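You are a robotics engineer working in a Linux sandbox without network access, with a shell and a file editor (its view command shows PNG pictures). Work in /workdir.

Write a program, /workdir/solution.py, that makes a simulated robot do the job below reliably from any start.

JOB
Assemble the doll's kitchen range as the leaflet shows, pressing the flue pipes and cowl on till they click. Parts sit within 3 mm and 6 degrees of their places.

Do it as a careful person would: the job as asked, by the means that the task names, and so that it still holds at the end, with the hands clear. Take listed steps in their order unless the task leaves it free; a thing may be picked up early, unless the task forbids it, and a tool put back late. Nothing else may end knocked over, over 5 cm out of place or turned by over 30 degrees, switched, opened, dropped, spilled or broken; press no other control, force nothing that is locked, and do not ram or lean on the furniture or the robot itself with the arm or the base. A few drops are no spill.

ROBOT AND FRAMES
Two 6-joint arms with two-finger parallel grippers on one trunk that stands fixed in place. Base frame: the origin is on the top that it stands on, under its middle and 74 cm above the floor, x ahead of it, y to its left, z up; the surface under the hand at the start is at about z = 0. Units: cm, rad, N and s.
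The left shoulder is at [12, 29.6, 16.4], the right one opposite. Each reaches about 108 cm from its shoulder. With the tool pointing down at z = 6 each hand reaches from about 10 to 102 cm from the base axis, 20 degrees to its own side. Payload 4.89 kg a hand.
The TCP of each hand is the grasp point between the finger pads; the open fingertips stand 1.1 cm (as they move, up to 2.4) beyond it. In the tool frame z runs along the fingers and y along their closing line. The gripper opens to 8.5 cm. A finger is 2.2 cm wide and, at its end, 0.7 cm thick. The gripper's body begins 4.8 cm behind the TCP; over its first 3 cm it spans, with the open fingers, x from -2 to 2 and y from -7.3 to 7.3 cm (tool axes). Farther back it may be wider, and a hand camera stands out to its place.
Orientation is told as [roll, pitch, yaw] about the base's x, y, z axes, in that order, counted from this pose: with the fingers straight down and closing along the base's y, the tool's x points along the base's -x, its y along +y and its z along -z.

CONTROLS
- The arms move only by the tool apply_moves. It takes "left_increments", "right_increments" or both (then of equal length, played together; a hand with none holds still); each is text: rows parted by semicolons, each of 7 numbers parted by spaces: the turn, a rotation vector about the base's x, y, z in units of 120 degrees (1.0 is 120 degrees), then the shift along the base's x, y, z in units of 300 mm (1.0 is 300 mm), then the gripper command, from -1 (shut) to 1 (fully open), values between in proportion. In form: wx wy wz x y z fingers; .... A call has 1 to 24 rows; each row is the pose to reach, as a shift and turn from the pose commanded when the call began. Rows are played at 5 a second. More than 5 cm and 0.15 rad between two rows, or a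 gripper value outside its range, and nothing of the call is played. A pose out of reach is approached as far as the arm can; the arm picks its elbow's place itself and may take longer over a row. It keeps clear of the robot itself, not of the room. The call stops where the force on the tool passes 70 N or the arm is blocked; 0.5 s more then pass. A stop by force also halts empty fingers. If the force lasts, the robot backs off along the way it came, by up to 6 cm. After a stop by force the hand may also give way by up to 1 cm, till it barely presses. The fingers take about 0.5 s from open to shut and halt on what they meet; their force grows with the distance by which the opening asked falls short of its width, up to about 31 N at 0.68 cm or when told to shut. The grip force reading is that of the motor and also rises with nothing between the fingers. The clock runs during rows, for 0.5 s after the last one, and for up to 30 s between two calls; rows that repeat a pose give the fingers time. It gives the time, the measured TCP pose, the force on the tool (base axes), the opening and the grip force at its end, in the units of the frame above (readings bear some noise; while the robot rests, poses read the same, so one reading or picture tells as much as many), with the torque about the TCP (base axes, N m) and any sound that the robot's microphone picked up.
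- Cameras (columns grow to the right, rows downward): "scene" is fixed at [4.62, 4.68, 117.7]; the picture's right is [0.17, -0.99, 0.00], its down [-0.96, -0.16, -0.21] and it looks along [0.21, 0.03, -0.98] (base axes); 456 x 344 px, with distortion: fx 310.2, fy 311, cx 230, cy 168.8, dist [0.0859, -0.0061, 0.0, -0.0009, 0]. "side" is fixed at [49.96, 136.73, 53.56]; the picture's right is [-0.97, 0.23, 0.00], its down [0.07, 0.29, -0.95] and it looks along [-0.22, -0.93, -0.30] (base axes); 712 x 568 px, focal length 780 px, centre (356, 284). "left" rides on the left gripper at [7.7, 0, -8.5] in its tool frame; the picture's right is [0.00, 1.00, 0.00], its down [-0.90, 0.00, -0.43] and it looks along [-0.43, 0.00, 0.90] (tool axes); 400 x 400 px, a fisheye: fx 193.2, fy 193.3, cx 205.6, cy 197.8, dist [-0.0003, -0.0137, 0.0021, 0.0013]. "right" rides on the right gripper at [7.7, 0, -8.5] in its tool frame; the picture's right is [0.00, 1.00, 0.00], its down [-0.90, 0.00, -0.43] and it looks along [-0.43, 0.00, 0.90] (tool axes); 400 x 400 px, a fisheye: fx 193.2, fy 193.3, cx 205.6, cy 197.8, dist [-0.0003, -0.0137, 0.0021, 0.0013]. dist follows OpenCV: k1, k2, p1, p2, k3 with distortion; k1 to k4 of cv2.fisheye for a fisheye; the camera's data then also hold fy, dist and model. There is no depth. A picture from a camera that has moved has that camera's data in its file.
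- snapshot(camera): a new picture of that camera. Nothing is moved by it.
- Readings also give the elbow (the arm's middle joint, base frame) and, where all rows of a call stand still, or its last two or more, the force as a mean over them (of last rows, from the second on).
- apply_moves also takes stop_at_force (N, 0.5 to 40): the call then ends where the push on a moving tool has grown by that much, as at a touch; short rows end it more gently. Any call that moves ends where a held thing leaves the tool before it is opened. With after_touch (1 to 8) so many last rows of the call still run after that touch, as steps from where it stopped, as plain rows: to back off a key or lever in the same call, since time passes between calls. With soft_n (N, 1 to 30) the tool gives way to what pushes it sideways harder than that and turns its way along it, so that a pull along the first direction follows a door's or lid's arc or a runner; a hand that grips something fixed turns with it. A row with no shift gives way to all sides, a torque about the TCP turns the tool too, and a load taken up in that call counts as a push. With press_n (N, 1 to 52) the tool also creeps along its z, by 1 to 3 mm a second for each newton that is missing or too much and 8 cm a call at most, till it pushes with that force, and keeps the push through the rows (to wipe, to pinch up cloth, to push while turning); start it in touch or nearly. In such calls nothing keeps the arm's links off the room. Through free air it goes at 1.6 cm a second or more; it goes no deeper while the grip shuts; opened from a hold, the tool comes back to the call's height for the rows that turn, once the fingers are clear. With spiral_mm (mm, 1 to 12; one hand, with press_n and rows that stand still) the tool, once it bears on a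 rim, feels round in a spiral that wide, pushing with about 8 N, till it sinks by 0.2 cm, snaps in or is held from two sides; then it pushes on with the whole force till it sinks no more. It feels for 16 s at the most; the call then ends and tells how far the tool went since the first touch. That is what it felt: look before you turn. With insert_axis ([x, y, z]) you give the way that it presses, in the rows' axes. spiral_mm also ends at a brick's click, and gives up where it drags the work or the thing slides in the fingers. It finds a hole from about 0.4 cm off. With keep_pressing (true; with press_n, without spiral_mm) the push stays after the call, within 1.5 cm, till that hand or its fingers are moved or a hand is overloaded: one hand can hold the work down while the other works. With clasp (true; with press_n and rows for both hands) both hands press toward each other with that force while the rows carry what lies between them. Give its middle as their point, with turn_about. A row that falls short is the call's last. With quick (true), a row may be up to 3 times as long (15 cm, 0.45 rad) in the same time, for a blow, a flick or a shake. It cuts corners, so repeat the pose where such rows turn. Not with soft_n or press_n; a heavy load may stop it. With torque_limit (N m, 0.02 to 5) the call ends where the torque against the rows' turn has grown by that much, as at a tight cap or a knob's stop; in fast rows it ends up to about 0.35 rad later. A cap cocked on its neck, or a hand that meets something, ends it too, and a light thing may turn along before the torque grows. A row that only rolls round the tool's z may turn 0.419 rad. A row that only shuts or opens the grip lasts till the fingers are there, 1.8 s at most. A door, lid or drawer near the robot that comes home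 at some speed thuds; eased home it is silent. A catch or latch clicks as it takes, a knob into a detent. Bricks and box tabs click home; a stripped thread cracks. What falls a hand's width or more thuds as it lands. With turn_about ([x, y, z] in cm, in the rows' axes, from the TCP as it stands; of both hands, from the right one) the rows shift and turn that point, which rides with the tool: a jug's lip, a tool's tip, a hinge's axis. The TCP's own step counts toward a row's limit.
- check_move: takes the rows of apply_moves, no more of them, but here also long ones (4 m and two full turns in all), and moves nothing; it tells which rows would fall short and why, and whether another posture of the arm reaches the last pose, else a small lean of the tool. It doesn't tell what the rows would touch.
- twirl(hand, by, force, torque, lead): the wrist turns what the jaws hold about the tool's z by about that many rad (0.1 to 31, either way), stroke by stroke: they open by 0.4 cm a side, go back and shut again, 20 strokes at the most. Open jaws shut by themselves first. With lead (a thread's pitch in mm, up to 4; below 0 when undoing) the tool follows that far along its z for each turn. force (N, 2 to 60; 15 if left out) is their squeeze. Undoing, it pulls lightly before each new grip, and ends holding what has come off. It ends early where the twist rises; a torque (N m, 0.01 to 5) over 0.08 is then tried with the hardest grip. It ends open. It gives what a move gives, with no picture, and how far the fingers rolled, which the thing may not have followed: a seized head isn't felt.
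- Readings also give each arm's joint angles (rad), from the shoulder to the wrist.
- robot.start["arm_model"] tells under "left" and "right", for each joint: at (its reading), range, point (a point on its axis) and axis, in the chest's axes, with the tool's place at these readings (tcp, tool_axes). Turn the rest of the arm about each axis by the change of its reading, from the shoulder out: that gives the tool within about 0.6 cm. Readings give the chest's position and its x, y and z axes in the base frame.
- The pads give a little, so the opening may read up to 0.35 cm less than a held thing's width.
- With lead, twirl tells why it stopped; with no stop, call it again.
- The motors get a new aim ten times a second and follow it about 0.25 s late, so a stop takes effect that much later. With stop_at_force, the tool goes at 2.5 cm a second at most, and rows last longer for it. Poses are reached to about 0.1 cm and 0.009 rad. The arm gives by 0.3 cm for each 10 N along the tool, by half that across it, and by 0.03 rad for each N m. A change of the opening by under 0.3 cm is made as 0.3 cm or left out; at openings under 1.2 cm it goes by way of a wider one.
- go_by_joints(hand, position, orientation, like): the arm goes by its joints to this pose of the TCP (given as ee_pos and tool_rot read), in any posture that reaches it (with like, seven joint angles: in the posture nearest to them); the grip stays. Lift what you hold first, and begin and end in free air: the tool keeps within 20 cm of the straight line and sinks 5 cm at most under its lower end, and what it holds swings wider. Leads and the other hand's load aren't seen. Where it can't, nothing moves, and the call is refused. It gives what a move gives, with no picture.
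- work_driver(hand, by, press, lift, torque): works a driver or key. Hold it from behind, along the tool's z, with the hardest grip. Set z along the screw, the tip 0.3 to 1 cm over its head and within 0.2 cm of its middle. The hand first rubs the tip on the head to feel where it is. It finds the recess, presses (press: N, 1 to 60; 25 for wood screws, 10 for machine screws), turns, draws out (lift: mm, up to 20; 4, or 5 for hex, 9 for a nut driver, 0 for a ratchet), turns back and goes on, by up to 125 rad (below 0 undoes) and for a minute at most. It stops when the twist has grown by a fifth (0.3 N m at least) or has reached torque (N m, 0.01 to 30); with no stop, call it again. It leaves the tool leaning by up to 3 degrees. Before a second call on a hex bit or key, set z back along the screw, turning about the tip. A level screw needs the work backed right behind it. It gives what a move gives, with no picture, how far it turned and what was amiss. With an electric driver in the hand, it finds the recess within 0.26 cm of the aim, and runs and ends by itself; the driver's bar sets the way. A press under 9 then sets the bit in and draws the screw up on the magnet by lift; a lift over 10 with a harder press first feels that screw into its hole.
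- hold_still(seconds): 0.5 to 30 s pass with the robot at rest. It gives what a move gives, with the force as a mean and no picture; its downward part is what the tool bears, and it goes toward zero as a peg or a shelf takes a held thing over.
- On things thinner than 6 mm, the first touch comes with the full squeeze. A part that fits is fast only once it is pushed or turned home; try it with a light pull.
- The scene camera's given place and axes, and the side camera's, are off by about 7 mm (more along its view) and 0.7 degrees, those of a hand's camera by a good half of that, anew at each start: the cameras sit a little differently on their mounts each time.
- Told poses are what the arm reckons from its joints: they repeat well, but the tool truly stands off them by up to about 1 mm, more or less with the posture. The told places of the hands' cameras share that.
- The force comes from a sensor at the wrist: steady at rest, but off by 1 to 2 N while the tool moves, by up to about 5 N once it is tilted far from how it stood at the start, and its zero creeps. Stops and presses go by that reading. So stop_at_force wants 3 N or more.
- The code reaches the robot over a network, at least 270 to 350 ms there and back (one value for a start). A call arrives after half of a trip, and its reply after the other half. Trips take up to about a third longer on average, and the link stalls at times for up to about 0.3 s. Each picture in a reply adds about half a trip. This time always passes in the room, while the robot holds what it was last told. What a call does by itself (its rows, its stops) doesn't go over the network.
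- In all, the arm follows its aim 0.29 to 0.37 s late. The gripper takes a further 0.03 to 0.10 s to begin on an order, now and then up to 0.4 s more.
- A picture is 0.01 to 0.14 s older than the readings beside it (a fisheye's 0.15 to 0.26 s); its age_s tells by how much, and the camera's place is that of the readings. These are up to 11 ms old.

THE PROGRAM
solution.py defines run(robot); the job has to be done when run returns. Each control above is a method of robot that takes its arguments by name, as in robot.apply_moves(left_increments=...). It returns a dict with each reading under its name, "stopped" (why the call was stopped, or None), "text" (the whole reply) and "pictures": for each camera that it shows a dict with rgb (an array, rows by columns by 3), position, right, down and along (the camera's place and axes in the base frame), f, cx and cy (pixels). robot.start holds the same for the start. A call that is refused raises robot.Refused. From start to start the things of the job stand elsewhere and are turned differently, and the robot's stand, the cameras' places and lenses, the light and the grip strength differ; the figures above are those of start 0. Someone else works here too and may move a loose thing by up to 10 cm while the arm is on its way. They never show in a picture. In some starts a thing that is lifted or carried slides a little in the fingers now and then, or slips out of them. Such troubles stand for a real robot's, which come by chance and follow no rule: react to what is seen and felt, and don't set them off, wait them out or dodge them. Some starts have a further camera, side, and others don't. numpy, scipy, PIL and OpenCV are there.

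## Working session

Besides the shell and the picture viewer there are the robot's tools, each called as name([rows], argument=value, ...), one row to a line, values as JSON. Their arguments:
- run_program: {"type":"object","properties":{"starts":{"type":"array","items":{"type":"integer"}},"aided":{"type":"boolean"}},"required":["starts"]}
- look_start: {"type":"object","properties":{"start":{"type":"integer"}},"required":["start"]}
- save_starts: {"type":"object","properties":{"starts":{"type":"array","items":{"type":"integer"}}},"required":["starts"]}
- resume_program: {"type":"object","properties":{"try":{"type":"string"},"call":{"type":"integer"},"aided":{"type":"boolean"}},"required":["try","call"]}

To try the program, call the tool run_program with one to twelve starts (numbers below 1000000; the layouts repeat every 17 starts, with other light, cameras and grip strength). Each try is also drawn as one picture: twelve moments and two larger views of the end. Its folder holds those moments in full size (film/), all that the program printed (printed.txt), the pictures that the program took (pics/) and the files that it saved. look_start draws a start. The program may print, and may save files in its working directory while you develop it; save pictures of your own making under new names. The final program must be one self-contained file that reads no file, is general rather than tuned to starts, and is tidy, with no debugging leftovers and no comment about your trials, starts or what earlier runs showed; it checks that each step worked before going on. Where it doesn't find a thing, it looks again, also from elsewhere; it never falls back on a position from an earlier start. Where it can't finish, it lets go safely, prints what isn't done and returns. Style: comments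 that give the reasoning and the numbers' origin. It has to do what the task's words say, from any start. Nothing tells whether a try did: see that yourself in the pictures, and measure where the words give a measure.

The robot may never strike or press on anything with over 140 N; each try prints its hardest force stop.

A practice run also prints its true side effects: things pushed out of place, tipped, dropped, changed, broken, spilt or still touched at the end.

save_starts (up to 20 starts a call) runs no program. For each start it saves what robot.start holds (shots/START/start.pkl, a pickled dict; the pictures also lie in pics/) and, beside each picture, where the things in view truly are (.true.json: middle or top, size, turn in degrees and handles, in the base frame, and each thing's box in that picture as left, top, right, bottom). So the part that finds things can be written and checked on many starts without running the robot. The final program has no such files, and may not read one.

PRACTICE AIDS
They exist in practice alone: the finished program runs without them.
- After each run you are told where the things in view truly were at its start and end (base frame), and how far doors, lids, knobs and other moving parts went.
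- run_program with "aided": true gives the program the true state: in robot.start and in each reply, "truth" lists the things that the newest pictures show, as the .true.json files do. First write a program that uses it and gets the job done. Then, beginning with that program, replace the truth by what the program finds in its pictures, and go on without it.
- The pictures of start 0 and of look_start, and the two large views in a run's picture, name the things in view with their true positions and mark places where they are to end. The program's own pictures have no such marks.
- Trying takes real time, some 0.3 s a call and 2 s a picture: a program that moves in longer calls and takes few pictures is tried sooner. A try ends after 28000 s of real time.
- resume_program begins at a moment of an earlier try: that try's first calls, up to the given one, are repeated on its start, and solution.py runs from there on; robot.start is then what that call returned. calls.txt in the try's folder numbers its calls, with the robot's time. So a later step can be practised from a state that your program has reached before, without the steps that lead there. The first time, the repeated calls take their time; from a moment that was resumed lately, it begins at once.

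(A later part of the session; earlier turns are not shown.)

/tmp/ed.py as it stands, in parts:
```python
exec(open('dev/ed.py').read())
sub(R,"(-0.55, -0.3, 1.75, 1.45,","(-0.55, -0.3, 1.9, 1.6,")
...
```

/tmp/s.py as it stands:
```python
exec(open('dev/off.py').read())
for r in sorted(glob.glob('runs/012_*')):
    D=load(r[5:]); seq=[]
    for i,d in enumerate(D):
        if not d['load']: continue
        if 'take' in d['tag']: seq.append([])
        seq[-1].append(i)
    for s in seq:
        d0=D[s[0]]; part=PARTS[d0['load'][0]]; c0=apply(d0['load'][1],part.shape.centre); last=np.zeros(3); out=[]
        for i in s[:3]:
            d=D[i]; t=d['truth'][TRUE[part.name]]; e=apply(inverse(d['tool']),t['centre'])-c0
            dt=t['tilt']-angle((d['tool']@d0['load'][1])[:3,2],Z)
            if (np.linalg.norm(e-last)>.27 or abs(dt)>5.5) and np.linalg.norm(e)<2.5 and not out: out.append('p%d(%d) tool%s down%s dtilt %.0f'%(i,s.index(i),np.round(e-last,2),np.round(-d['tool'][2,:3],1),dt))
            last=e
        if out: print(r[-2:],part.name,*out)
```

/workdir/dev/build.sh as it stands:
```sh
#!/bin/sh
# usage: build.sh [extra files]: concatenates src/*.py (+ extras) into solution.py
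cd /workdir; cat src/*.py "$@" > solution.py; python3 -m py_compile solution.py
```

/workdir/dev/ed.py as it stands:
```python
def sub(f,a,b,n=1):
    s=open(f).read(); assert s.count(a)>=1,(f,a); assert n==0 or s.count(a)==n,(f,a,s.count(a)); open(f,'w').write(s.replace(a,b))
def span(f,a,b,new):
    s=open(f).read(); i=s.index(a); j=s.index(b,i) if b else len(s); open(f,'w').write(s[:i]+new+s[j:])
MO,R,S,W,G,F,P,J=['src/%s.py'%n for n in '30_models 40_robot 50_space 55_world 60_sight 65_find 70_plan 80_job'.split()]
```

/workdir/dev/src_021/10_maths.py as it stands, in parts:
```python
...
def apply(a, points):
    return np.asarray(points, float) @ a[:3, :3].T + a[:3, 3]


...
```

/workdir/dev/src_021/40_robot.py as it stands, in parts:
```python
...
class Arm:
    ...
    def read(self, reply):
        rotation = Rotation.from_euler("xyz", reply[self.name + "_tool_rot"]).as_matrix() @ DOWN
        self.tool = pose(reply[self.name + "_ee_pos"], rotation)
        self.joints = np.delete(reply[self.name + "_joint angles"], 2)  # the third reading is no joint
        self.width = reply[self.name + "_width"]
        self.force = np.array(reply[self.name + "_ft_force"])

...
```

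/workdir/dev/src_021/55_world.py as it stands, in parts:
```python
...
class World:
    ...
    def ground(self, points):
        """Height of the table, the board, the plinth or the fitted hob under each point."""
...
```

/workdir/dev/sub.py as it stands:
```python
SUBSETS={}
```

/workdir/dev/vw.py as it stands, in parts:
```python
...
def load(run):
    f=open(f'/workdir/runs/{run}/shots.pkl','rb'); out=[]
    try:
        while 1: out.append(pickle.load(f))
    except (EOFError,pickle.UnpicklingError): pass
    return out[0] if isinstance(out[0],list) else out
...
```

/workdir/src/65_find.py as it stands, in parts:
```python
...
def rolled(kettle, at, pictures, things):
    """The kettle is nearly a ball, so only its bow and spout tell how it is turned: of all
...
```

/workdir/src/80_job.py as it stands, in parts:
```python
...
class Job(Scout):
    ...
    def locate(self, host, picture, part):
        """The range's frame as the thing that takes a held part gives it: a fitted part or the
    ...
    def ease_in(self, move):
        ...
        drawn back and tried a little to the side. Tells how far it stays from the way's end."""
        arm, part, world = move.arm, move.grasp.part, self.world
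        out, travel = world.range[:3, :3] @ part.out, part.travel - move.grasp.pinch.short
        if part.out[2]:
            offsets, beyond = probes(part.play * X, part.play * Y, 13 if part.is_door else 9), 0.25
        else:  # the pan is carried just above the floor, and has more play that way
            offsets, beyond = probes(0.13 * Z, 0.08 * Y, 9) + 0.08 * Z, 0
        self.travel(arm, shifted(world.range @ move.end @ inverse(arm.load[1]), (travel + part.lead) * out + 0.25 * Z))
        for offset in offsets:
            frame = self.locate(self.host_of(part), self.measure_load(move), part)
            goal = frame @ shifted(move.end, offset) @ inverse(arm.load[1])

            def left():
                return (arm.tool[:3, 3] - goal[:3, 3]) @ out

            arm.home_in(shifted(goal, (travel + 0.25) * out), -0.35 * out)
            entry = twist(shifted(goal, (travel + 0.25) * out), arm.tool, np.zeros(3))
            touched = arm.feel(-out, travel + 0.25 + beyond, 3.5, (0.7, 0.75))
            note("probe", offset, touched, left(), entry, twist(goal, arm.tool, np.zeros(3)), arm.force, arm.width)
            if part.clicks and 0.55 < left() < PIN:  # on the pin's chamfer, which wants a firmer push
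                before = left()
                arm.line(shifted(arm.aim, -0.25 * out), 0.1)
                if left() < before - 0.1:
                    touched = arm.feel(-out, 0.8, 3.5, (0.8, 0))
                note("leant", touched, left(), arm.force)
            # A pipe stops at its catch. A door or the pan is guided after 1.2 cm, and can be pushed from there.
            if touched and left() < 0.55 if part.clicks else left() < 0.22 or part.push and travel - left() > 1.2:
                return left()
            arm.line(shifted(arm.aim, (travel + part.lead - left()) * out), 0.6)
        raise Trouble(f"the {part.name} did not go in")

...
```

```bash
cd /workdir; cat > /tmp/t6.py <<'EOF'
exec(open('dev/off.py').read())
from collections import defaultdict
R=defaultdict(list)
for run in [d[14:] for d in sorted(glob.glob('/workdir/runs/021_*'))]:
    D=load(run)
    for i,d in enumerate(D[:-1]):
        if d['tag'].startswith('take') and D[i+1]['load']:
            n=D[i+1]['load'][0]
            if n not in d['loose']: continue
            W=World(); W.range=d['range']; W.board=d['board']; W.fitted={PARTS[k]:a for k,a in d['fitted'].items()}
            skin=apply(d['loose'][n],PARTS[n].shape.skin); R[n].append((skin[:,2]-W.ground(skin)).min())
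for n,v in R.items(): print(n.ljust(10),' '.join('%5.2f'%x for x in v))
EOF
./py /tmp/t6.py; for p in grate "loaf tin" coal pot cover lid hob; do echo "$p:"; for s in 85 86 87 88 89 90 92 93 96 99 100; do awk -v p="move $p " 'index($0,p){f=1;next} / move /{f=0} f && / probe /{printf "%s%s ", substr($8,1,1), $9} f && / check /{c=$0} END{printf "| "}' runs/021_start$s/log.txt; done; echo; done; grep -h "check \(coal\|grate\|loaf\|pot\|lid\)" runs/021_*/log.txt | cut -d' ' -f4- | sed -E 's/^ *c[0-9]+ //' | sort -s -k2,2 | cut -c1-75 | paste - - 
```

```text
grate      -0.05 -0.04 -0.06 -0.03 -0.04 -0.04 -0.05 -0.05  0.00 -0.01 -0.03 -0.02 -0.06 -0.03 -0.05
loaf tin    0.01 -0.00 -0.02 -0.01 -0.05 -0.03 -0.01 -0.03 -0.02 -0.03 -0.29 -0.00 -0.01 -0.04 -0.17
coal        0.13  0.15  0.08  0.14  0.15  0.11  0.12  0.14  0.05  0.17  0.18 -0.03 -0.09 -0.09 -0.07 -0.06 -0.10  0.02  0.15 -0.08  0.14  0.14  0.13
ash pan     0.03 -0.11  0.01 -0.00 -0.07 -0.04 -0.03  0.00 -0.04  0.01 -0.08 -0.08  0.00 -0.06 -0.05
oven door   0.01  0.04  0.05  0.00  0.00  0.01  0.01  0.05  0.05 -0.00  0.01
fire door   0.03  0.11  0.04  0.05  0.01 -0.01  0.05  0.03  0.02  0.04 -0.01  0.02  0.01  0.05 -0.04  0.04  0.01  0.06  0.06  0.05  0.00  0.04  0.05  0.05
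hob        -0.07 -0.07 -0.09 -0.06 -0.06 -0.10 -0.09 -0.03 -0.08 -0.09 -0.08
long pipe  -0.01 -0.03 -0.02 -0.02 -0.01 -0.03 -0.02 -0.02 -0.03  0.01 -0.00  0.00 -0.03 -0.03
brass pipe -0.01 -0.02  0.00 -0.01  0.00  0.02 -0.01 -0.02 -0.00  0.01 -0.01 -0.01 -0.03 -0.02 -0.04  0.01  0.01
cowl       -0.01 -0.04 -0.04 -0.05 -0.03 -0.02 -0.04 -0.02 -0.02 -0.05 -0.06
pot        -0.04 -0.32 -0.00 -0.03 -0.13 -0.04 -0.04  0.00 -0.35 -0.05  0.00  0.06 -0.35  0.00 -0.01  0.00
cover      -0.02 -0.04  0.00 -0.02 -0.02  0.01 -0.04  0.03 -0.02 -0.02 -0.04  0.03  0.02
kettle     -0.30 -0.55 -0.57 -0.49 -0.45 -0.28 -0.29 -0.61 -0.36 -0.45 -0.21 -0.34 -0.55 -0.30
lid        -0.01 -0.02 -0.10 -0.02  0.01 -0.04 -0.04 -0.03 -0.04 -0.01
grate:
T0.06 | T0.02 | T0.04 | T3.97 T3.98 T4.05 T0.26 T3.94 T0.22 T3.97 T0.24 T3.94 T-0.03 | T0.01 | T0.05 | T0.00 | T-0.02 | T0.02 | T-0.01 | T-0.04 | 
loaf tin:
T0.11 | T0.01 | T-0.02 | T0.02 | T0.07 | T0.15 | T0.09 | T0.11 | T0.05 | T0.13 | T0.00 | 
coal:
F-0.24 | F-0.27 | F-0.19 | T-0.10 | F-0.20 | F-0.18 | F-0.18 | F-0.20 | F-0.23 | F-0.19 | F-0.28 | 
pot:
T0.05 | T0.05 | T0.07 | T0.08 T0.11 | T0.25 T0.04 | T0.07 | T0.15 T0.09 | T0.04 | T0.02 | T0.12 | T0.05 T0.14 | 
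cover:
T0.03 | T0.02 | T0.28 T0.39 T0.42 T0.62 T0.28 T0.61 T0.65 T0.58 T0.30 T0.04 | T0.47 T0.53 T0.36 T0.44 T0.25 T0.53 T0.53 T0.48 T0.24 T0.05 | T0.02 | T0.02 | T0.01 | T0.02 | T0.05 | T0.09 | T0.04 | 
lid:
T-0.11 | T-0.05 | T-0.12 | T-0.06 | T0.03 | T-0.10 | T-0.11 | F-0.14 | F-0.09 | | T-0.10 | 
hob:
T0.01 | T0.38 T0.09 | T0.07 | T0.00 | T0.37 T0.03 | T0.01 | T0.04 | T0.04 | T0.02 | T0.16 | T0.11 | 
check coal 0.43 0.58 [0.01 -0.05 0.62|-4.8 -6.1 0.0]	check coal 0.41 0.53 [-0.17 0.02 0.68|-13.6 -18.1 0.1]
check coal 0.36 0.49 [0.10 -0.04 0.58|1.7 -2.3 0.0]	check coal 0.37 0.54 [-0.01 -0.12 0.67|1.3 -2.6 -0.0]
check coal 0.44 0.59 [0.02 -0.05 0.72|0.8 -3.1 0.0]	check coal 0.43 0.63 [-0.09 -0.06 0.64|3.0 -1.8 0.0]
check coal 0.37 0.55 [-0.05 -0.04 0.74|-7.2 -3.8 0.0]	check coal 0.38 0.45 [-0.10 -0.05 0.02|0.0 -0.0 0.0]
check coal 0.46 0.59 [-0.28 -0.05 0.78|-2.3 -2.0 -0.0]	check coal 0.36 0.40 [-0.09 -0.06 0.03|0.0 -0.1 -0.0]
check coal 0.41 0.44 [-0.15 0.07 0.03|0.0 -0.0 -0.0]	check coal 0.42 0.57 [-0.05 -0.09 0.68|-4.6 -3.1 0.0]
check coal 0.45 0.54 [-0.01 0.03 0.02|-0.0 0.0 -0.0]	check coal 0.40 0.55 [-0.06 -0.07 0.69|-6.0 -3.9 -0.0]
check coal 0.43 0.52 [0.03 -0.05 0.03|-0.0 -0.0 0.0]	check coal 0.43 0.56 [-0.18 0.10 0.56|-8.6 -17.7 0.0]
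check coal 0.53 0.55 [-0.03 -0.01 0.04|0.0 -0.1 -0.0]	check coal 0.47 0.57 [-0.04 0.00 0.02|-0.0 0.0 -0.0]
check coal 0.50 0.58 [-0.08 -0.07 -0.02|-0.0 0.0 0.0]	check coal 0.45 0.54 [0.06 0.00 0.01|-0.0 0.0 -0.0]
check coal 0.40 0.42 [0.21 -0.04 0.02|0.0 0.1 -0.0]	check grate 0.72 0.72 [0.09 0.06 -0.04|0.0 -0.3 -0.4]
check grate 0.66 0.60 [0.05 -0.03 -0.00|0.0 -0.3 0.0]	check grate 0.68 0.66 [0.03 0.04 -0.01|0.0 -0.2 0.0]
check grate 0.73 0.72 [0.06 0.06 -0.01|0.1 -0.2 0.1]	check grate 0.68 0.66 [0.01 0.05 -0.04|0.0 -0.4 0.4]
check grate 0.69 0.66 [0.11 0.05 -0.02|0.0 -0.1 0.1]	check grate 0.69 0.67 [0.03 0.03 -0.03|-0.0 -0.2 -0.4]
check grate 0.78 0.76 [-0.02 0.05 -0.02|-0.0 -0.2 -0.2]	check grate 0.67 0.64 [0.02 0.05 -0.02|0.0 -0.3 -0.3]
check grate 0.72 0.68 [-0.04 0.10 -0.04|-0.0 -0.2 -0.1]	check grate 0.68 0.66 [-0.04 0.08 -0.00|-0.0 -0.2 -0.8]
check grate 0.58 0.58 [0.08 0.03 0.02|-0.0 -0.2 -0.3]	check lid 0.76 0.75 [-0.10 -0.01 -0.00|0.0 0.0 -0.0]
check lid 0.73 0.74 [-0.08 -0.04 -0.00|0.1 -0.0 -0.0]	check lid 0.79 0.78 [-0.14 0.02 0.02|0.1 -0.1 -0.0]
check lid 0.73 0.73 [-0.10 -0.01 0.00|-0.0 -0.1 0.0]	check lid 0.78 0.78 [0.05 -0.03 0.00|0.1 -0.1 0.0]
check lid 0.76 0.76 [-0.01 -0.01 0.00|0.1 -0.1 0.0]	check lid 0.74 0.73 [-0.05 0.04 0.01|-0.0 -0.1 0.0]
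check lid 0.73 0.74 [-0.09 -0.01 -0.02|0.0 -0.1 0.0]	check lid 0.81 0.81 [-0.12 -0.10 -0.01|-0.0 -0.1 0.0]
check lid 0.76 0.76 [-0.03 0.01 0.00|0.0 0.0 -0.0]	check loaf tin 0.72 0.71 [-0.07 0.09 0.04|0.0 -0.1 -0.6]
check loaf tin 0.62 0.63 [-0.07 -0.12 0.05|0.1 -0.1 -1.9]	check loaf tin 0.71 0.74 [-0.07 0.12 0.04|0.0 -0.2 -0.8]
check loaf tin 0.57 0.59 [-0.10 -0.15 0.05|0.0 -0.1 0.6]	check loaf tin 0.68 0.68 [-0.15 -0.09 0.05|-0.0 -0.0 -0.5]
check loaf tin 0.66 0.67 [-0.04 0.12 0.03|0.1 -0.1 1.0]	check loaf tin 0.63 0.61 [0.00 -0.13 0.04|0.0 -0.0 0.6]
check loaf tin 0.71 0.70 [-0.10 -0.09 0.04|-0.0 -0.1 -0.5]	check loaf tin 0.61 0.70 [-0.07 0.07 0.03|0.1 -0.1 0.9]
check loaf tin 0.66 0.74 [-0.05 -0.09 0.04|-0.0 -0.2 0.8]	check loaf tin 0.68 0.72 [-0.15 -0.09 0.05|0.0 -0.1 0.1]
check loaf tin 0.60 0.70 [-0.12 0.14 0.04|-0.0 -0.1 0.7]	check pot 0.64 0.65 [0.03 -0.00 0.04|0.1 -0.1 9.0]
check pot 0.63 0.63 [0.06 0.04 0.05|0.1 -0.1 -0.0]	check pot 0.59 0.56 [0.05 0.02 0.06|-0.0 -0.1 0.0]
check pot 0.68 0.68 [0.08 0.12 0.04|-0.1 0.0 0.0]	check pot 0.65 0.65 [0.00 0.08 0.06|-0.1 -0.0 1.0]
check pot 0.63 0.63 [0.01 0.06 0.05|-0.1 -0.1 0.0]	check pot 0.66 0.66 [0.06 0.05 0.06|-0.1 0.3 175.0]
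check pot 0.58 0.63 [0.08 -0.03 0.04|0.1 0.1 179.0]	check pot 0.63 0.56 [0.05 -0.06 0.05|0.0 0.2 178.0]
check pot 0.54 0.67 [-0.17 0.07 0.03|-0.2 -0.1 -0.1]	check pot 0.59 0.59 [0.10 0.07 0.04|0.1 -0.4 -180.0]
check pot 0.59 0.59 [0.08 0.07 0.05|0.1 0.3 179.0]	check pot 0.61 0.61 [0.06 -0.03 0.05|-0.0 0.0 8.0]
check pot 0.61 0.60 [-0.01 -0.02 0.05|0.0 -0.1 178.0]	check pot 0.72 0.73 [0.06 -0.01 0.08|0.3 -0.1 179.0]
check pot 0.62 0.59 [0.05 0.08 0.05|-0.1 -0.1 0.0]	check pot 0.59 0.58 [0.04 -0.01 0.06|0.2 -0.0 179.0]
```

```bash
cd /workdir; cat > /tmp/e.py <<'EOF'
exec(open('dev/ed.py').read())
sub(J,'''        for offset in offsets:
            frame = self.locate(''','''        highest = 0
        for offset in offsets:
            frame = self.locate(''')
sub(J,'''            if touched and left() < 0.55 if part.clicks else left() < 0.22 or part.push and travel - left() > 1.2:
                return left()
''','''            # A part that has slid in the fingers lands early, but deeper than it did on a rim.
            landed = left() < np.clip(highest - 0.25, 0.22, 0.35) or part.push and travel - left() > 1.2
            if touched and left() < 0.55 if part.clicks else landed:
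                return left()
            highest = max(highest, left())
''')
EOF
./py /tmp/e.py; dev/build.sh dev/sub.py dev/log.py; cp -r src dev/src_022
```

```text
(no output)
```

run_program(starts=[101,102,104,105,108,109,110,111,112,114,115,116], aided=false)

```text
start 101: the program ran to its end; ended at 2203 s after 1196 calls; force stops 0; side effects: none; picture: runs/022_start101/film.png
truly, at the start (base frame, cm): fire grate middle [8.3, 6.0, 0.7], turned 51.0 degrees; glowing coal heap middle [5.0, 23.8, 0.9], turned -21.0 degrees; loaf tin middle [10.1, 27.3, 1.1], turned -89.0 degrees; ash pan middle [30.1, 22.0, 1.8], turned -90.0 degrees; fire door panel middle [38.1, 38.3, 1.3], turned -23.0 degrees; oven door panel middle [37.0, 32.0, 3.7], turned -90.0 degrees; hob plate middle [39.1, 19.5, 1.9], turned -90.0 degrees; hotplate cover middle [19.8, -33.0, 1.5], turned 147.0 degrees; stew pot middle [16.1, -21.7, 1.6], turned -61.0 degrees; stew pot lid middle [26.3, -28.9, 1.9], turned 26.0 degrees; tiny kettle middle [43.4, -2.0, 3.0], turned 41.0 degrees; long flue pipe middle [26.9, -6.7, 1.7], turned -107.0 degrees; brass flue pipe middle [41.5, -18.1, 1.7], turned 130.0 degrees; flue cowl middle [39.5, 5.7, 2.0], turned 70.0 degrees; range leaflet middle [60.7, 4.9, 13.3], turned -88.0 degrees; beige project board middle [33.5, 7.0, 1.1], turned -90.0 degrees
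truly, at the end (base frame, cm): fire grate middle [25.4, 10.7, 6.2], turned -90.0 degrees; glowing coal heap middle [25.4, 10.7, 6.7], turned -80.0 degrees; ash pan middle [24.2, 10.7, 4.6], turned -90.0 degrees; fire door panel middle [22.4, 10.7, 7.4], turned -90.0 degrees; oven door panel middle [22.3, 4.6, 6.5], turned -91.0 degrees; hob plate middle [25.1, 7.0, 9.8], turned -90.0 degrees; hotplate cover middle [24.4, 11.1, 10.6], turned 151.0 degrees; stew pot middle [24.5, 7.0, 10.8], turned 90.0 degrees; stew pot lid middle [24.4, 6.9, 12.5], turned -155.0 degrees; tiny kettle middle [24.4, 2.5, 11.6], turned -90.0 degrees; long flue pipe middle [27.0, 7.0, 13.0], turned -68.0 degrees; brass flue pipe middle [27.0, 7.0, 17.0], turned 165.0 degrees; flue cowl middle [27.0, 7.0, 19.0], turned 55.0 degrees
The range is assembled.

start 102: the program ran to its end; ended at 1490 s after 896 calls; force stops 0; side effects: none; picture: runs/022_start102/film.png
truly, at the start (base frame, cm): fire grate middle [18.4, 20.5, 1.6], turned 178.0 degrees; glowing coal heap middle [22.4, 37.9, 1.8], turned -165.0 degrees; loaf tin middle [2.7, 26.9, 1.1], turned 163.0 degrees; ash pan middle [28.0, 25.8, 1.8], turned 50.0 degrees; fire door panel middle [38.4, 39.8, 1.3], turned -114.0 degrees; oven door panel middle [37.0, 32.0, 3.7], turned -90.0 degrees; hob plate middle [39.1, 19.5, 1.9], turned -90.0 degrees; hotplate cover middle [10.4, -16.1, 1.1], turned 139.0 degrees; stew pot middle [23.2, -30.3, 2.2], turned 165.0 degrees; stew pot lid middle [9.9, 10.8, 1.0], turned -76.0 degrees; tiny kettle middle [43.6, 5.9, 3.0], turned -128.0 degrees; long flue pipe middle [38.9, -2.9, 1.7], turned -162.0 degrees; brass flue pipe middle [34.6, -16.3, 1.7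], turned -116.0 degrees; flue cowl middle [41.4, -13.8, 2.0], turned -12.0 degrees; range leaflet middle [61.4, 2.4, 13.3], turned -90.0 degrees; beige project board middle [33.5, 7.0, 1.1], turned -90.0 degrees
truly, at the end (base frame, cm): fire grate middle [25.6, 10.7, 6.2], turned 0.0 degrees; glowing coal heap middle [25.6, 10.7, 6.7], turned -15.0 degrees; loaf tin middle [25.4, 4.5, 4.8], turned 89.0 degrees; ash pan middle [24.2, 10.8, 4.6], turned -90.0 degrees; fire door panel middle [22.4, 10.7, 7.4], turned -90.0 degrees; oven door panel middle [22.4, 4.6, 6.5], turned -90.0 degrees; hob plate middle [25.2, 7.0, 9.8], turned -90.0 degrees; hotplate cover middle [24.5, 11.1, 10.6], turned 156.0 degrees; stew pot middle [24.6, 7.0, 10.8], turned -89.0 degrees; stew pot lid middle [24.6, 7.0, 12.5], turned 134.0 degrees; tiny kettle middle [24.6, 2.5, 11.6], turned -89.0 degrees; long flue pipe middle [27.1, 7.0, 13.0], turned -149.0 degrees; brass flue pipe middle [27.1, 7.0, 17.0], turned 82.0 degrees; flue cowl middle [27.1, 7.0, 19.0], turned 17.0 degrees
The range is assembled.

start 104: the program ran to its end; ended at 1636 s after 915 calls; force stops 0; side effects: none; picture: runs/022_start104/film.png
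truly, at the start (base frame, cm): fire grate middle [3.8, 16.7, 0.7], turned 1.0 degrees; glowing coal heap middle [3.7, 27.9, 0.9], turned -34.0 degrees; loaf tin middle [25.6, 43.1, 2.0], turned 144.0 degrees; ash pan middle [33.4, -7.0, 1.8], turned 134.0 degrees; fire door panel middle [41.3, 35.0, 1.3], turned -123.0 degrees; oven door panel middle [37.0, 32.0, 3.7], turned -90.0 degrees; hob plate middle [39.2, 5.5, 1.9], turned -98.0 degrees; hotplate cover middle [11.0, -3.6, 1.1], turned -121.0 degrees; stew pot middle [4.4, -26.6, 1.3], turned 98.0 degrees; stew pot lid middle [25.6, -6.1, 1.9], turned 165.0 degrees; tiny kettle middle [46.4, -14.3, 3.0], turned 171.0 degrees; long flue pipe middle [45.8, -3.9, 1.7], turned -123.0 degrees; brass flue pipe middle [36.5, -23.5, 1.7], turned 126.0 degrees; flue cowl middle [39.2, -13.6, 2.0], turned -95.0 degrees; range leaflet middle [60.5, 9.8, 13.3], turned -92.0 degrees; beige project board middle [33.5, 7.0, 1.1], turned -90.0 degrees
truly, at the end (base frame, cm): fire grate middle [25.5, 10.7, 6.2], turned 90.0 degrees; glowing coal heap middle [25.5, 10.6, 6.7], turned -50.0 degrees; loaf tin middle [25.4, 4.7, 4.8], turned -92.0 degrees; ash pan middle [24.2, 10.7, 4.6], turned -90.0 degrees; fire door panel middle [22.3, 10.7, 7.4], turned -90.0 degrees; oven door panel middle [22.4, 4.6, 6.5], turned -90.0 degrees; hob plate middle [25.2, 7.0, 9.8], turned -90.0 degrees; hotplate cover middle [24.5, 11.1, 10.6], turned -1.0 degrees; stew pot middle [24.4, 7.1, 10.8], turned -90.0 degrees; stew pot lid middle [24.4, 7.1, 12.5], turned -150.0 degrees; tiny kettle middle [24.4, 2.5, 11.6], turned -90.0 degrees; long flue pipe middle [27.1, 7.0, 13.0], turned -99.0 degrees; brass flue pipe middle [27.1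, 7.0, 17.0], turned -98.0 degrees; flue cowl middle [27.1, 7.0, 19.0], turned -65.0 degrees
The range is assembled.

start 105: the program ran to its end; ended at 1647 s after 1012 calls; force stops 0; side effects: none; picture: runs/022_start105/film.png
truly, at the start (base frame, cm): fire grate middle [12.0, 24.6, 0.7], turned 39.0 degrees; glowing coal heap middle [21.7, 47.9, 0.9], turned -129.0 degrees; loaf tin middle [9.4, 16.9, 1.1], turned 34.0 degrees; ash pan middle [37.8, -5.3, 1.8], turned 45.0 degrees; fire door panel middle [41.3, 32.9, 1.3], turned -165.0 degrees; oven door panel middle [37.0, 32.0, 3.7], turned -90.0 degrees; hob plate middle [38.9, 13.8, 1.9], turned -15.0 degrees; hotplate cover middle [18.5, -23.6, 2.0], turned 37.0 degrees; stew pot middle [19.5, -33.1, 1.7], turned -56.0 degrees; stew pot lid middle [25.8, -16.5, 1.9], turned 34.0 degrees; tiny kettle middle [44.8, 3.7, 3.0], turned -111.0 degrees; long flue pipe middle [43.7, -14.6, 1.7], turned 84.0 degrees; brass flue pipe middle [39.2, -21.1, 1.7], turned 153.0 degrees; flue cowl middle [45.6, -2.1, 2.0], turned 99.0 degrees; range leaflet middle [61.0, 8.4, 13.3], turned -92.0 degrees; beige project board middle [33.5, 7.0, 1.1], turned -90.0 degrees
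truly, at the end (base frame, cm): fire grate middle [23.9, 10.6, 6.2], turned -89.0 degrees; glowing coal heap middle [23.8, 10.6, 6.7], turned -148.0 degrees; loaf tin middle [23.7, 4.6, 4.8], turned 91.0 degrees; ash pan middle [22.5, 10.6, 4.6], turned -89.0 degrees; fire door panel middle [20.8, 10.7, 7.4], turned -89.0 degrees; oven door panel middle [20.8, 4.5, 6.5], turned -89.0 degrees; hob plate middle [23.5, 6.9, 9.8], turned -89.0 degrees; hotplate cover middle [22.8, 11.1, 10.6], turned 79.0 degrees; stew pot middle [22.9, 6.9, 10.8], turned -89.0 degrees; stew pot lid middle [22.9, 6.9, 12.5], turned 109.0 degrees; tiny kettle middle [22.8, 2.5, 11.6], turned -88.0 degrees; long flue pipe middle [25.4, 7.0, 13.0], turned -21.0 degrees; brass flue pipe middle [25.4, 7.0, 17.0], turned 126.0 degrees; flue cowl middle [25.4, 7.0, 19.0], turned 84.0 degrees
The range is assembled.

start 108: the program ran to its end; ended at 1872 s after 1077 calls; force stops 0; side effects: none; picture: runs/022_start108/film.png
truly, at the start (base frame, cm): fire grate middle [22.6, 41.5, 1.6], turned -24.0 degrees; glowing coal heap middle [24.8, 34.4, 1.8], turned -156.0 degrees; ash pan middle [33.0, 6.7, 1.8], turned 173.0 degrees; fire door panel middle [44.4, 31.8, 1.3], turned -80.0 degrees; oven door panel middle [37.0, 32.0, 3.7], turned -90.0 degrees; hob plate middle [44.0, 17.5, 1.9], turned -99.0 degrees; hotplate cover middle [3.1, -14.3, 1.1], turned -128.0 degrees; stew pot middle [18.3, -16.5, 2.2], turned -34.0 degrees; stew pot lid middle [16.6, -6.1, 1.5], turned -85.0 degrees; tiny kettle middle [45.7, -12.9, 3.0], turned -29.0 degrees; long flue pipe middle [27.8, -8.3, 1.7], turned -162.0 degrees; brass flue pipe middle [35.7, -20.6, 1.7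], turned -124.0 degrees; flue cowl middle [43.5, -4.8, 2.0], turned -13.0 degrees; range leaflet middle [60.4, 5.9, 13.3], turned -90.0 degrees; beige project board middle [33.5, 7.0, 1.1], turned -90.0 degrees; range body middle [24.3, 7.0, 5.1], turned -90.0 degrees
truly, at the end (base frame, cm): fire grate middle [25.6, 10.6, 6.2], turned 89.0 degrees; glowing coal heap middle [25.5, 10.6, 6.7], turned -171.0 degrees; ash pan middle [24.1, 10.6, 4.6], turned -91.0 degrees; fire door panel middle [22.2, 10.7, 7.4], turned -91.0 degrees; oven door panel middle [9.9, 5.3, 2.8], turned -2.0 degrees; hob plate middle [25.0, 7.0, 9.8], turned -91.0 degrees; hotplate cover middle [24.5, 11.0, 10.6], turned -130.0 degrees; stew pot middle [24.4, 7.0, 10.8], turned 90.0 degrees; stew pot lid middle [24.3, 7.0, 12.5], turned 97.0 degrees; tiny kettle middle [24.2, 2.5, 11.6], turned -90.0 degrees; long flue pipe middle [26.9, 6.9, 13.0], turned -124.0 degrees; brass flue pipe middle [26.9, 6.9, 17.0], turned 33.0 degrees; flue cowl middle [26.9, 6.9, 19.0], turned 1.0 degrees
The range is assembled.

start 109: the program ran to its end; ended at 1540 s after 931 calls; force stops 0; side effects: none; picture: runs/022_start109/film.png
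truly, at the start (base frame, cm): fire grate middle [16.0, 31.5, 1.2], turned -32.0 degrees; glowing coal heap middle [24.1, 9.9, 1.8], turned 85.0 degrees; loaf tin middle [14.5, 11.7, 1.2], turned -68.0 degrees; ash pan middle [36.4, 4.2, 1.8], turned 112.0 degrees; fire door panel middle [36.0, 30.0, 1.3], turned 50.0 degrees; oven door panel middle [37.0, 22.0, 3.7], turned -90.0 degrees; hob plate middle [41.2, -6.7, 1.9], turned 31.0 degrees; hotplate cover middle [8.4, 0.6, 1.1], turned 120.0 degrees; stew pot middle [24.6, -15.6, 2.2], turned -24.0 degrees; stew pot lid middle [19.2, -32.1, 1.9], turned 47.0 degrees; tiny kettle middle [36.6, -16.4, 3.0], turned -101.0 degrees; long flue pipe middle [33.1, -24.1, 1.7], turned 134.0 degrees; brass flue pipe middle [36.6, -36.2, 1.7], turned 161.0 degrees; flue cowl middle [43.2, -15.9, 2.0], turned -173.0 degrees; range leaflet middle [60.2, -3.0, 13.3], turned -90.0 degrees; beige project board middle [33.5, -3.0, 1.1], turned -90.0 degrees
truly, at the end (base frame, cm): fire grate middle [25.5, 0.7, 6.2], turned -180.0 degrees; glowing coal heap middle [25.5, 0.8, 6.7], turned 57.0 degrees; ash pan middle [24.2, 0.7, 4.6], turned -90.0 degrees; fire door panel middle [22.4, 0.7, 7.4], turned -90.0 degrees; oven door panel middle [22.4, -5.4, 6.5], turned -91.0 degrees; hob plate middle [25.2, -2.9, 9.8], turned -90.0 degrees; hotplate cover middle [24.5, 1.3, 10.6], turned 164.0 degrees; stew pot middle [24.5, -2.9, 10.8], turned -89.0 degrees; stew pot lid middle [24.4, -2.9, 12.5], turned -164.0 degrees; tiny kettle middle [24.4, -7.3, 11.6], turned -92.0 degrees; long flue pipe middle [27.1, -2.9, 13.0], turned 115.0 degrees; brass flue pipe middle [27.1, -2.9, 17.0], turned 20.0 degrees; flue cowl middle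 [27.1, -2.9, 19.0], turned -144.0 degrees
The range is assembled.

start 110: the program ran to its end; ended at 794 s after 406 calls; force stops 0; side effects: none; picture: runs/022_start110/film.png
truly, at the start (base frame, cm): fire grate middle [16.2, 20.1, 1.3], turned 128.0 degrees; glowing coal heap middle [18.1, 25.9, 1.8], turned 179.0 degrees; loaf tin middle [27.2, 22.6, 2.0], turned -55.0 degrees; ash pan middle [28.5, 4.1, 1.8], turned 115.0 degrees; fire door panel middle [32.6, 15.7, 1.3], turned 121.0 degrees; oven door panel middle [37.0, 12.0, 3.7], turned -90.0 degrees; hob plate middle [40.2, -6.7, 1.9], turned 93.0 degrees; hotplate cover middle [7.0, -13.2, 1.1], turned 131.0 degrees; stew pot middle [20.0, -31.9, 2.2], turned -46.0 degrees; stew pot lid middle [13.0, -19.3, 1.0], turned -15.0 degrees; tiny kettle middle [29.6, -32.7, 3.0], turned 8.0 degrees; long flue pipe middle [38.0, -26.8, 1.7], turned 132.0 degrees; brass flue pipe middle [38.2, -47.5, 1.7], turned 114.0 degrees; flue cowl middle [46.4, -17.5, 2.0], turned 113.0 degrees; range leaflet middle [60.4, -16.8, 13.3], turned -92.0 degrees; beige project board middle [33.5, -13.0, 1.1], turned -90.0 degrees
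truly, at the end (base frame, cm): fire grate middle [25.4, -9.3, 6.2], turned 90.0 degrees; glowing coal heap middle [50.4, -2.3, 2.0], turned -43.0 degrees; loaf tin middle [25.3, -15.3, 4.8], turned -91.0 degrees; ash pan middle [28.5, 4.1, 1.8], turned 115.0 degrees; fire door panel middle [32.6, 15.7, 1.3], turned 121.0 degrees; oven door panel middle [37.0, 12.0, 3.7], turned -90.0 degrees; hob plate middle [35.2, -14.4, 1.9], turned 91.0 degrees; hotplate cover middle [7.0, -13.2, 1.1], turned 131.0 degrees; stew pot middle [20.0, -31.9, 2.2], turned -46.0 degrees; stew pot lid middle [13.0, -19.3, 1.0], turned -15.0 degrees; tiny kettle middle [29.6, -32.7, 3.0], turned 8.0 degrees; long flue pipe middle [38.0, -26.8, 1.7], turned 132.0 degrees; brass flue pipe middle [38.2, -47.5, 1.7], turned 114.0 degrees; flue cowl middle [46.4, -17.5, 2.0], turned 113.0 degrees; range leaflet middle [60.4, -16.8, 13.3], turned -92.0 degrees
Stopped, since the coal was not found. Not done: coal, ash pan, oven door, fire door, hob, long pipe, brass pipe, cowl, pot, cover, kettle, lid

start 111: the program ran to its end; ended at 1124 s after 618 calls; force stops 0; side effects: none; picture: runs/022_start111/film.png
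truly, at the start (base frame, cm): fire grate middle [20.1, 37.2, 1.3], turned 139.0 degrees; glowing coal heap middle [16.3, 11.1, 1.3], turned 99.0 degrees; loaf tin middle [8.8, -0.1, 1.1], turned -140.0 degrees; ash pan middle [34.0, 13.6, 1.8], turned -52.0 degrees; fire door panel middle [27.0, 26.5, 1.3], turned -108.0 degrees; oven door panel middle [37.0, 22.0, 3.7], turned -90.0 degrees; hob plate middle [40.8, 1.6, 1.9], turned 4.0 degrees; hotplate cover middle [21.8, -23.5, 2.0], turned -70.0 degrees; stew pot middle [13.5, -18.3, 1.3], turned 127.0 degrees; stew pot lid middle [14.6, -28.4, 1.0], turned 106.0 degrees; tiny kettle middle [40.1, -21.2, 3.0], turned -149.0 degrees; long flue pipe middle [46.7, -10.8, 1.7], turned 90.0 degrees; brass flue pipe middle [28.7, -28.6, 1.7], turned -140.0 degrees; flue cowl middle [46.9, -6.8, 2.0], turned -23.0 degrees; range leaflet middle [60.4, -4.3, 13.3], turned -91.0 degrees; beige project board middle [33.5, -3.0, 1.1], turned -90.0 degrees
truly, at the end (base frame, cm): fire grate middle [25.4, 0.8, 6.2], turned 0.0 degrees; glowing coal heap middle [50.7, 10.6, 1.7], turned 19.0 degrees; loaf tin middle [25.3, -5.3, 4.8], turned 89.0 degrees; ash pan middle [34.0, 13.6, 1.8], turned -51.0 degrees; fire door panel middle [27.0, 26.5, 1.3], turned -108.0 degrees; oven door panel middle [37.0, 22.0, 3.7], turned -90.0 degrees; hob plate middle [40.8, 1.6, 1.9], turned 4.0 degrees; hotplate cover middle [21.8, -23.5, 2.0], turned -70.0 degrees; stew pot middle [13.5, -18.3, 1.3], turned 127.0 degrees; stew pot lid middle [14.6, -28.4, 1.0], turned 106.0 degrees; tiny kettle middle [40.1, -21.2, 3.0], turned -149.0 degrees; long flue pipe middle [46.7, -10.8, 1.7], turned 90.0 degrees; brass flue pipe middle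 [28.7, -28.6, 1.7], turned -140.0 degrees; flue cowl middle [46.9, -6.8, 2.0], turned -23.0 degrees
Stopped, since the coal was not found. Not done: coal, ash pan, oven door, fire door, hob, long pipe, brass pipe, cowl, pot, cover, kettle, lid

start 112: the program ran to its end; ended at 1550 s after 873 calls; force stops 0; side effects: none; picture: runs/022_start112/film.png
truly, at the start (base frame, cm): fire grate middle [11.0, 11.6, 0.7], turned 104.0 degrees; glowing coal heap middle [6.2, 24.6, 0.9], turned 39.0 degrees; loaf tin middle [20.1, 36.3, 2.0], turned -166.0 degrees; ash pan middle [38.8, 23.7, 1.8], turned 90.0 degrees; fire door panel middle [46.2, 31.8, 1.3], turned 67.0 degrees; oven door panel middle [37.0, 32.0, 3.7], turned -90.0 degrees; hob plate middle [41.4, 1.1, 1.9], turned -64.0 degrees; hotplate cover middle [23.0, -11.6, 2.0], turned 8.0 degrees; stew pot middle [21.3, -30.1, 2.2], turned -105.0 degrees; stew pot lid middle [12.4, -5.5, 1.0], turned 55.0 degrees; tiny kettle middle [43.1, -14.9, 3.0], turned 7.0 degrees; long flue pipe middle [45.8, -10.1, 1.7], turned -139.0 degrees; brass flue pipe middle [36.6, -19.7, 1.7], turned 139.0 degrees; flue cowl middle [32.9, 13.3, 2.0], turned -7.0 degrees; range leaflet middle [60.9, 4.9, 13.3], turned -90.0 degrees; beige project board middle [33.5, 7.0, 1.1], turned -90.0 degrees
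truly, at the end (base frame, cm): fire grate middle [25.5, 10.7, 6.2], turned -90.0 degrees; glowing coal heap middle [25.4, 10.7, 6.7], turned -13.0 degrees; loaf tin middle [25.3, 4.6, 4.8], turned 90.0 degrees; ash pan middle [24.2, 10.7, 4.6], turned -90.0 degrees; fire door panel middle [22.3, 10.7, 7.4], turned -90.0 degrees; oven door panel middle [22.3, 4.6, 6.5], turned -90.0 degrees; hob plate middle [25.1, 7.0, 9.8], turned -90.0 degrees; hotplate cover middle [24.5, 11.1, 10.6], turned -51.0 degrees; stew pot middle [24.5, 7.0, 10.8], turned 89.0 degrees; stew pot lid middle [24.5, 7.1, 12.5], turned 129.0 degrees; tiny kettle middle [24.4, 2.4, 11.6], turned -92.0 degrees; long flue pipe middle [27.0, 7.0, 13.0], turned 34.0 degrees; brass flue pipe middle [27.0, 7.0, 17.0], turned -91.0 degrees; flue cowl middle [27.0, 7.0, 19.0], turned 23.0 degrees
The range is assembled.

start 114: the program ran to its end; ended at 617 s after 327 calls; force stops 0; side effects: none; picture: runs/022_start114/film.png
truly, at the start (base frame, cm): fire grate middle [19.9, 33.8, 1.6], turned -123.0 degrees; glowing coal heap middle [25.4, 23.3, 1.8], turned 151.0 degrees; loaf tin middle [19.1, 24.9, 2.0], turned -4.0 degrees; ash pan middle [30.1, 12.0, 1.8], turned -90.0 degrees; fire door panel middle [41.7, 24.5, 1.3], turned -115.0 degrees; oven door panel middle [37.0, 22.0, 3.7], turned -90.0 degrees; hob plate middle [39.1, 9.5, 1.9], turned -90.0 degrees; hotplate cover middle [13.9, -7.1, 1.1], turned 97.0 degrees; stew pot middle [12.7, -16.3, 1.3], turned -41.0 degrees; stew pot lid middle [21.2, -27.1, 1.9], turned -25.0 degrees; tiny kettle middle [36.9, -2.7, 3.0], turned 87.0 degrees; long flue pipe middle [31.8, -10.0, 1.7], turned 149.0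 degrees; brass flue pipe middle [27.4, -29.1, 1.7], turned 100.0 degrees; flue cowl middle [39.9, -14.4, 2.0], turned 138.0 degrees; range leaflet middle [61.4, -4.3, 13.3], turned -90.0 degrees; beige project board middle [33.5, -3.0, 1.1], turned -90.0 degrees
truly, at the end (base frame, cm): fire grate middle [25.5, 0.7, 6.2], turned 0.0 degrees; glowing coal heap middle [25.4, 23.3, 1.8], turned 150.0 degrees; loaf tin middle [15.4, 9.7, 1.2], turned 145.0 degrees; ash pan middle [30.1, 12.0, 1.8], turned -90.0 degrees; fire door panel middle [41.7, 24.5, 1.3], turned -115.0 degrees; oven door panel middle [37.0, 22.0, 3.7], turned -90.0 degrees; hob plate middle [39.1, 9.5, 1.9], turned -90.0 degrees; hotplate cover middle [13.9, -7.1, 1.1], turned 97.0 degrees; stew pot middle [12.7, -16.3, 1.3], turned -41.0 degrees; stew pot lid middle [21.2, -27.1, 1.9], turned -25.0 degrees; tiny kettle middle [36.9, -2.7, 3.0], turned 87.0 degrees; long flue pipe middle [31.8, -10.0, 1.7], turned 149.0 degrees; brass flue pipe middle [27.4, -29.1, 1.7], turned 100.0 degrees; flue cowl middle [39.9, -14.4, 2.0], turned 138.0 degrees
Stopped, since the loaf tin was not found. Not done: loaf tin, coal, ash pan, oven door, fire door, hob, long pipe, brass pipe, cowl, pot, cover, kettle, lid

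start 115: the program ran to its end; ended at 1695 s after 964 calls; force stops 0; side effects: none; picture: runs/022_start115/film.png
truly, at the start (base frame, cm): fire grate middle [10.7, 24.3, 0.7], turned -169.0 degrees; glowing coal heap middle [10.6, 2.3, 0.9], turned -153.0 degrees; loaf tin middle [24.8, 30.0, 2.0], turned -136.0 degrees; ash pan middle [41.0, 19.7, 1.8], turned -85.0 degrees; fire door panel middle [47.8, 25.8, 1.3], turned 31.0 degrees; oven door panel middle [37.0, 27.0, 3.7], turned -90.0 degrees; hob plate middle [38.4, -4.1, 1.9], turned -154.0 degrees; hotplate cover middle [26.2, -25.3, 2.0], turned 84.0 degrees; stew pot middle [17.7, -21.1, 2.2], turned 123.0 degrees; stew pot lid middle [20.0, -30.9, 1.9], turned -136.0 degrees; tiny kettle middle [45.5, 13.3, 3.0], turned -42.0 degrees; long flue pipe middle [33.8, -16.6, 1.7], turned -147.0 degrees; brass flue pipe middle [37.7, -20.5, 1.7], turned 157.0 degrees; flue cowl middle [26.2, -16.9, 2.0], turned 29.0 degrees; range leaflet middle [60.6, 0.9, 13.3], turned -88.0 degrees; beige project board middle [33.5, 2.0, 1.1], turned -90.0 degrees
truly, at the end (base frame, cm): fire grate middle [25.5, 5.7, 6.2], turned -179.0 degrees; glowing coal heap middle [25.5, 5.7, 6.7], turned -169.0 degrees; loaf tin middle [25.3, -0.5, 4.8], turned -91.0 degrees; ash pan middle [24.2, 5.7, 4.6], turned -90.0 degrees; fire door panel middle [22.4, 5.7, 7.4], turned -90.0 degrees; oven door panel middle [22.4, -0.4, 6.5], turned -90.0 degrees; hob plate middle [25.2, 1.9, 9.8], turned -90.0 degrees; hotplate cover middle [24.5, 6.1, 10.6], turned 135.0 degrees; stew pot middle [24.6, 1.9, 10.8], turned -91.0 degrees; stew pot lid middle [24.6, 1.8, 12.5], turned 75.0 degrees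; tiny kettle middle [24.5, -2.5, 11.6], turned -91.0 degrees; brass flue pipe middle [27.1, 1.9, 17.0], turned 111.0 degrees; flue cowl middle [27.1, 1.9, 19.0], turned 28.0 degrees
The range is assembled.

start 116: the program ran to its end; ended at 1477 s after 839 calls; force stops 0; side effects: none; picture: runs/022_start116/film.png
truly, at the start (base frame, cm): fire grate middle [11.9, 22.5, 0.7], turned 89.0 degrees; glowing coal heap middle [10.6, 0.5, 0.9], turned 33.0 degrees; loaf tin middle [27.4, 44.2, 2.0], turned -169.0 degrees; ash pan middle [38.9, -1.8, 1.8], turned 112.0 degrees; fire door panel middle [45.9, 12.7, 1.3], turned -83.0 degrees; oven door panel middle [37.0, 32.0, 3.7], turned -90.0 degrees; hob plate middle [39.1, 19.5, 1.9], turned -90.0 degrees; hotplate cover middle [23.5, -25.5, 2.0], turned -51.0 degrees; stew pot middle [17.9, -13.3, 2.2], turned -59.0 degrees; stew pot lid middle [16.7, -25.7, 1.5], turned -82.0 degrees; tiny kettle middle [27.1, -8.4, 3.0], turned -113.0 degrees; long flue pipe middle [26.8, -14.5, 1.7], turned 104.0 degrees; brass flue pipe middle [29.2, -27.9, 1.7], turned 108.0 degrees; flue cowl middle [39.6, 6.9, 2.0], turned -28.0 degrees; range leaflet middle [59.8, 7.0, 13.3], turned -90.0 degrees; beige project board middle [33.5, 7.0, 1.1], turned -90.0 degrees
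truly, at the end (base frame, cm): fire grate middle [25.4, 10.7, 6.2], turned -90.0 degrees; glowing coal heap middle [25.4, 10.7, 6.7], turned 78.0 degrees; loaf tin middle [25.4, 4.7, 4.8], turned -88.0 degrees; ash pan middle [24.2, 10.8, 4.6], turned -90.0 degrees; fire door panel middle [22.4, 10.7, 7.4], turned -90.0 degrees; oven door panel middle [22.4, 4.6, 6.5], turned -90.0 degrees; hob plate middle [25.2, 7.0, 9.8], turned -90.0 degrees; hotplate cover middle [24.5, 11.1, 10.6], turned 9.0 degrees; stew pot middle [24.5, 7.0, 10.8], turned -91.0 degrees; stew pot lid middle [24.4, 7.0, 12.5], turned 87.0 degrees; tiny kettle middle [24.5, 2.4, 11.6], turned -90.0 degrees; long flue pipe middle [27.1, 7.0, 13.0], turned 71.0 degrees; brass flue pipe middle [27.1, 7.0, 17.0], turned 64.0 degrees; flue cowl middle [27.1, 7.0, 19.0], turned -28.0 degrees
The range is assembled.
```

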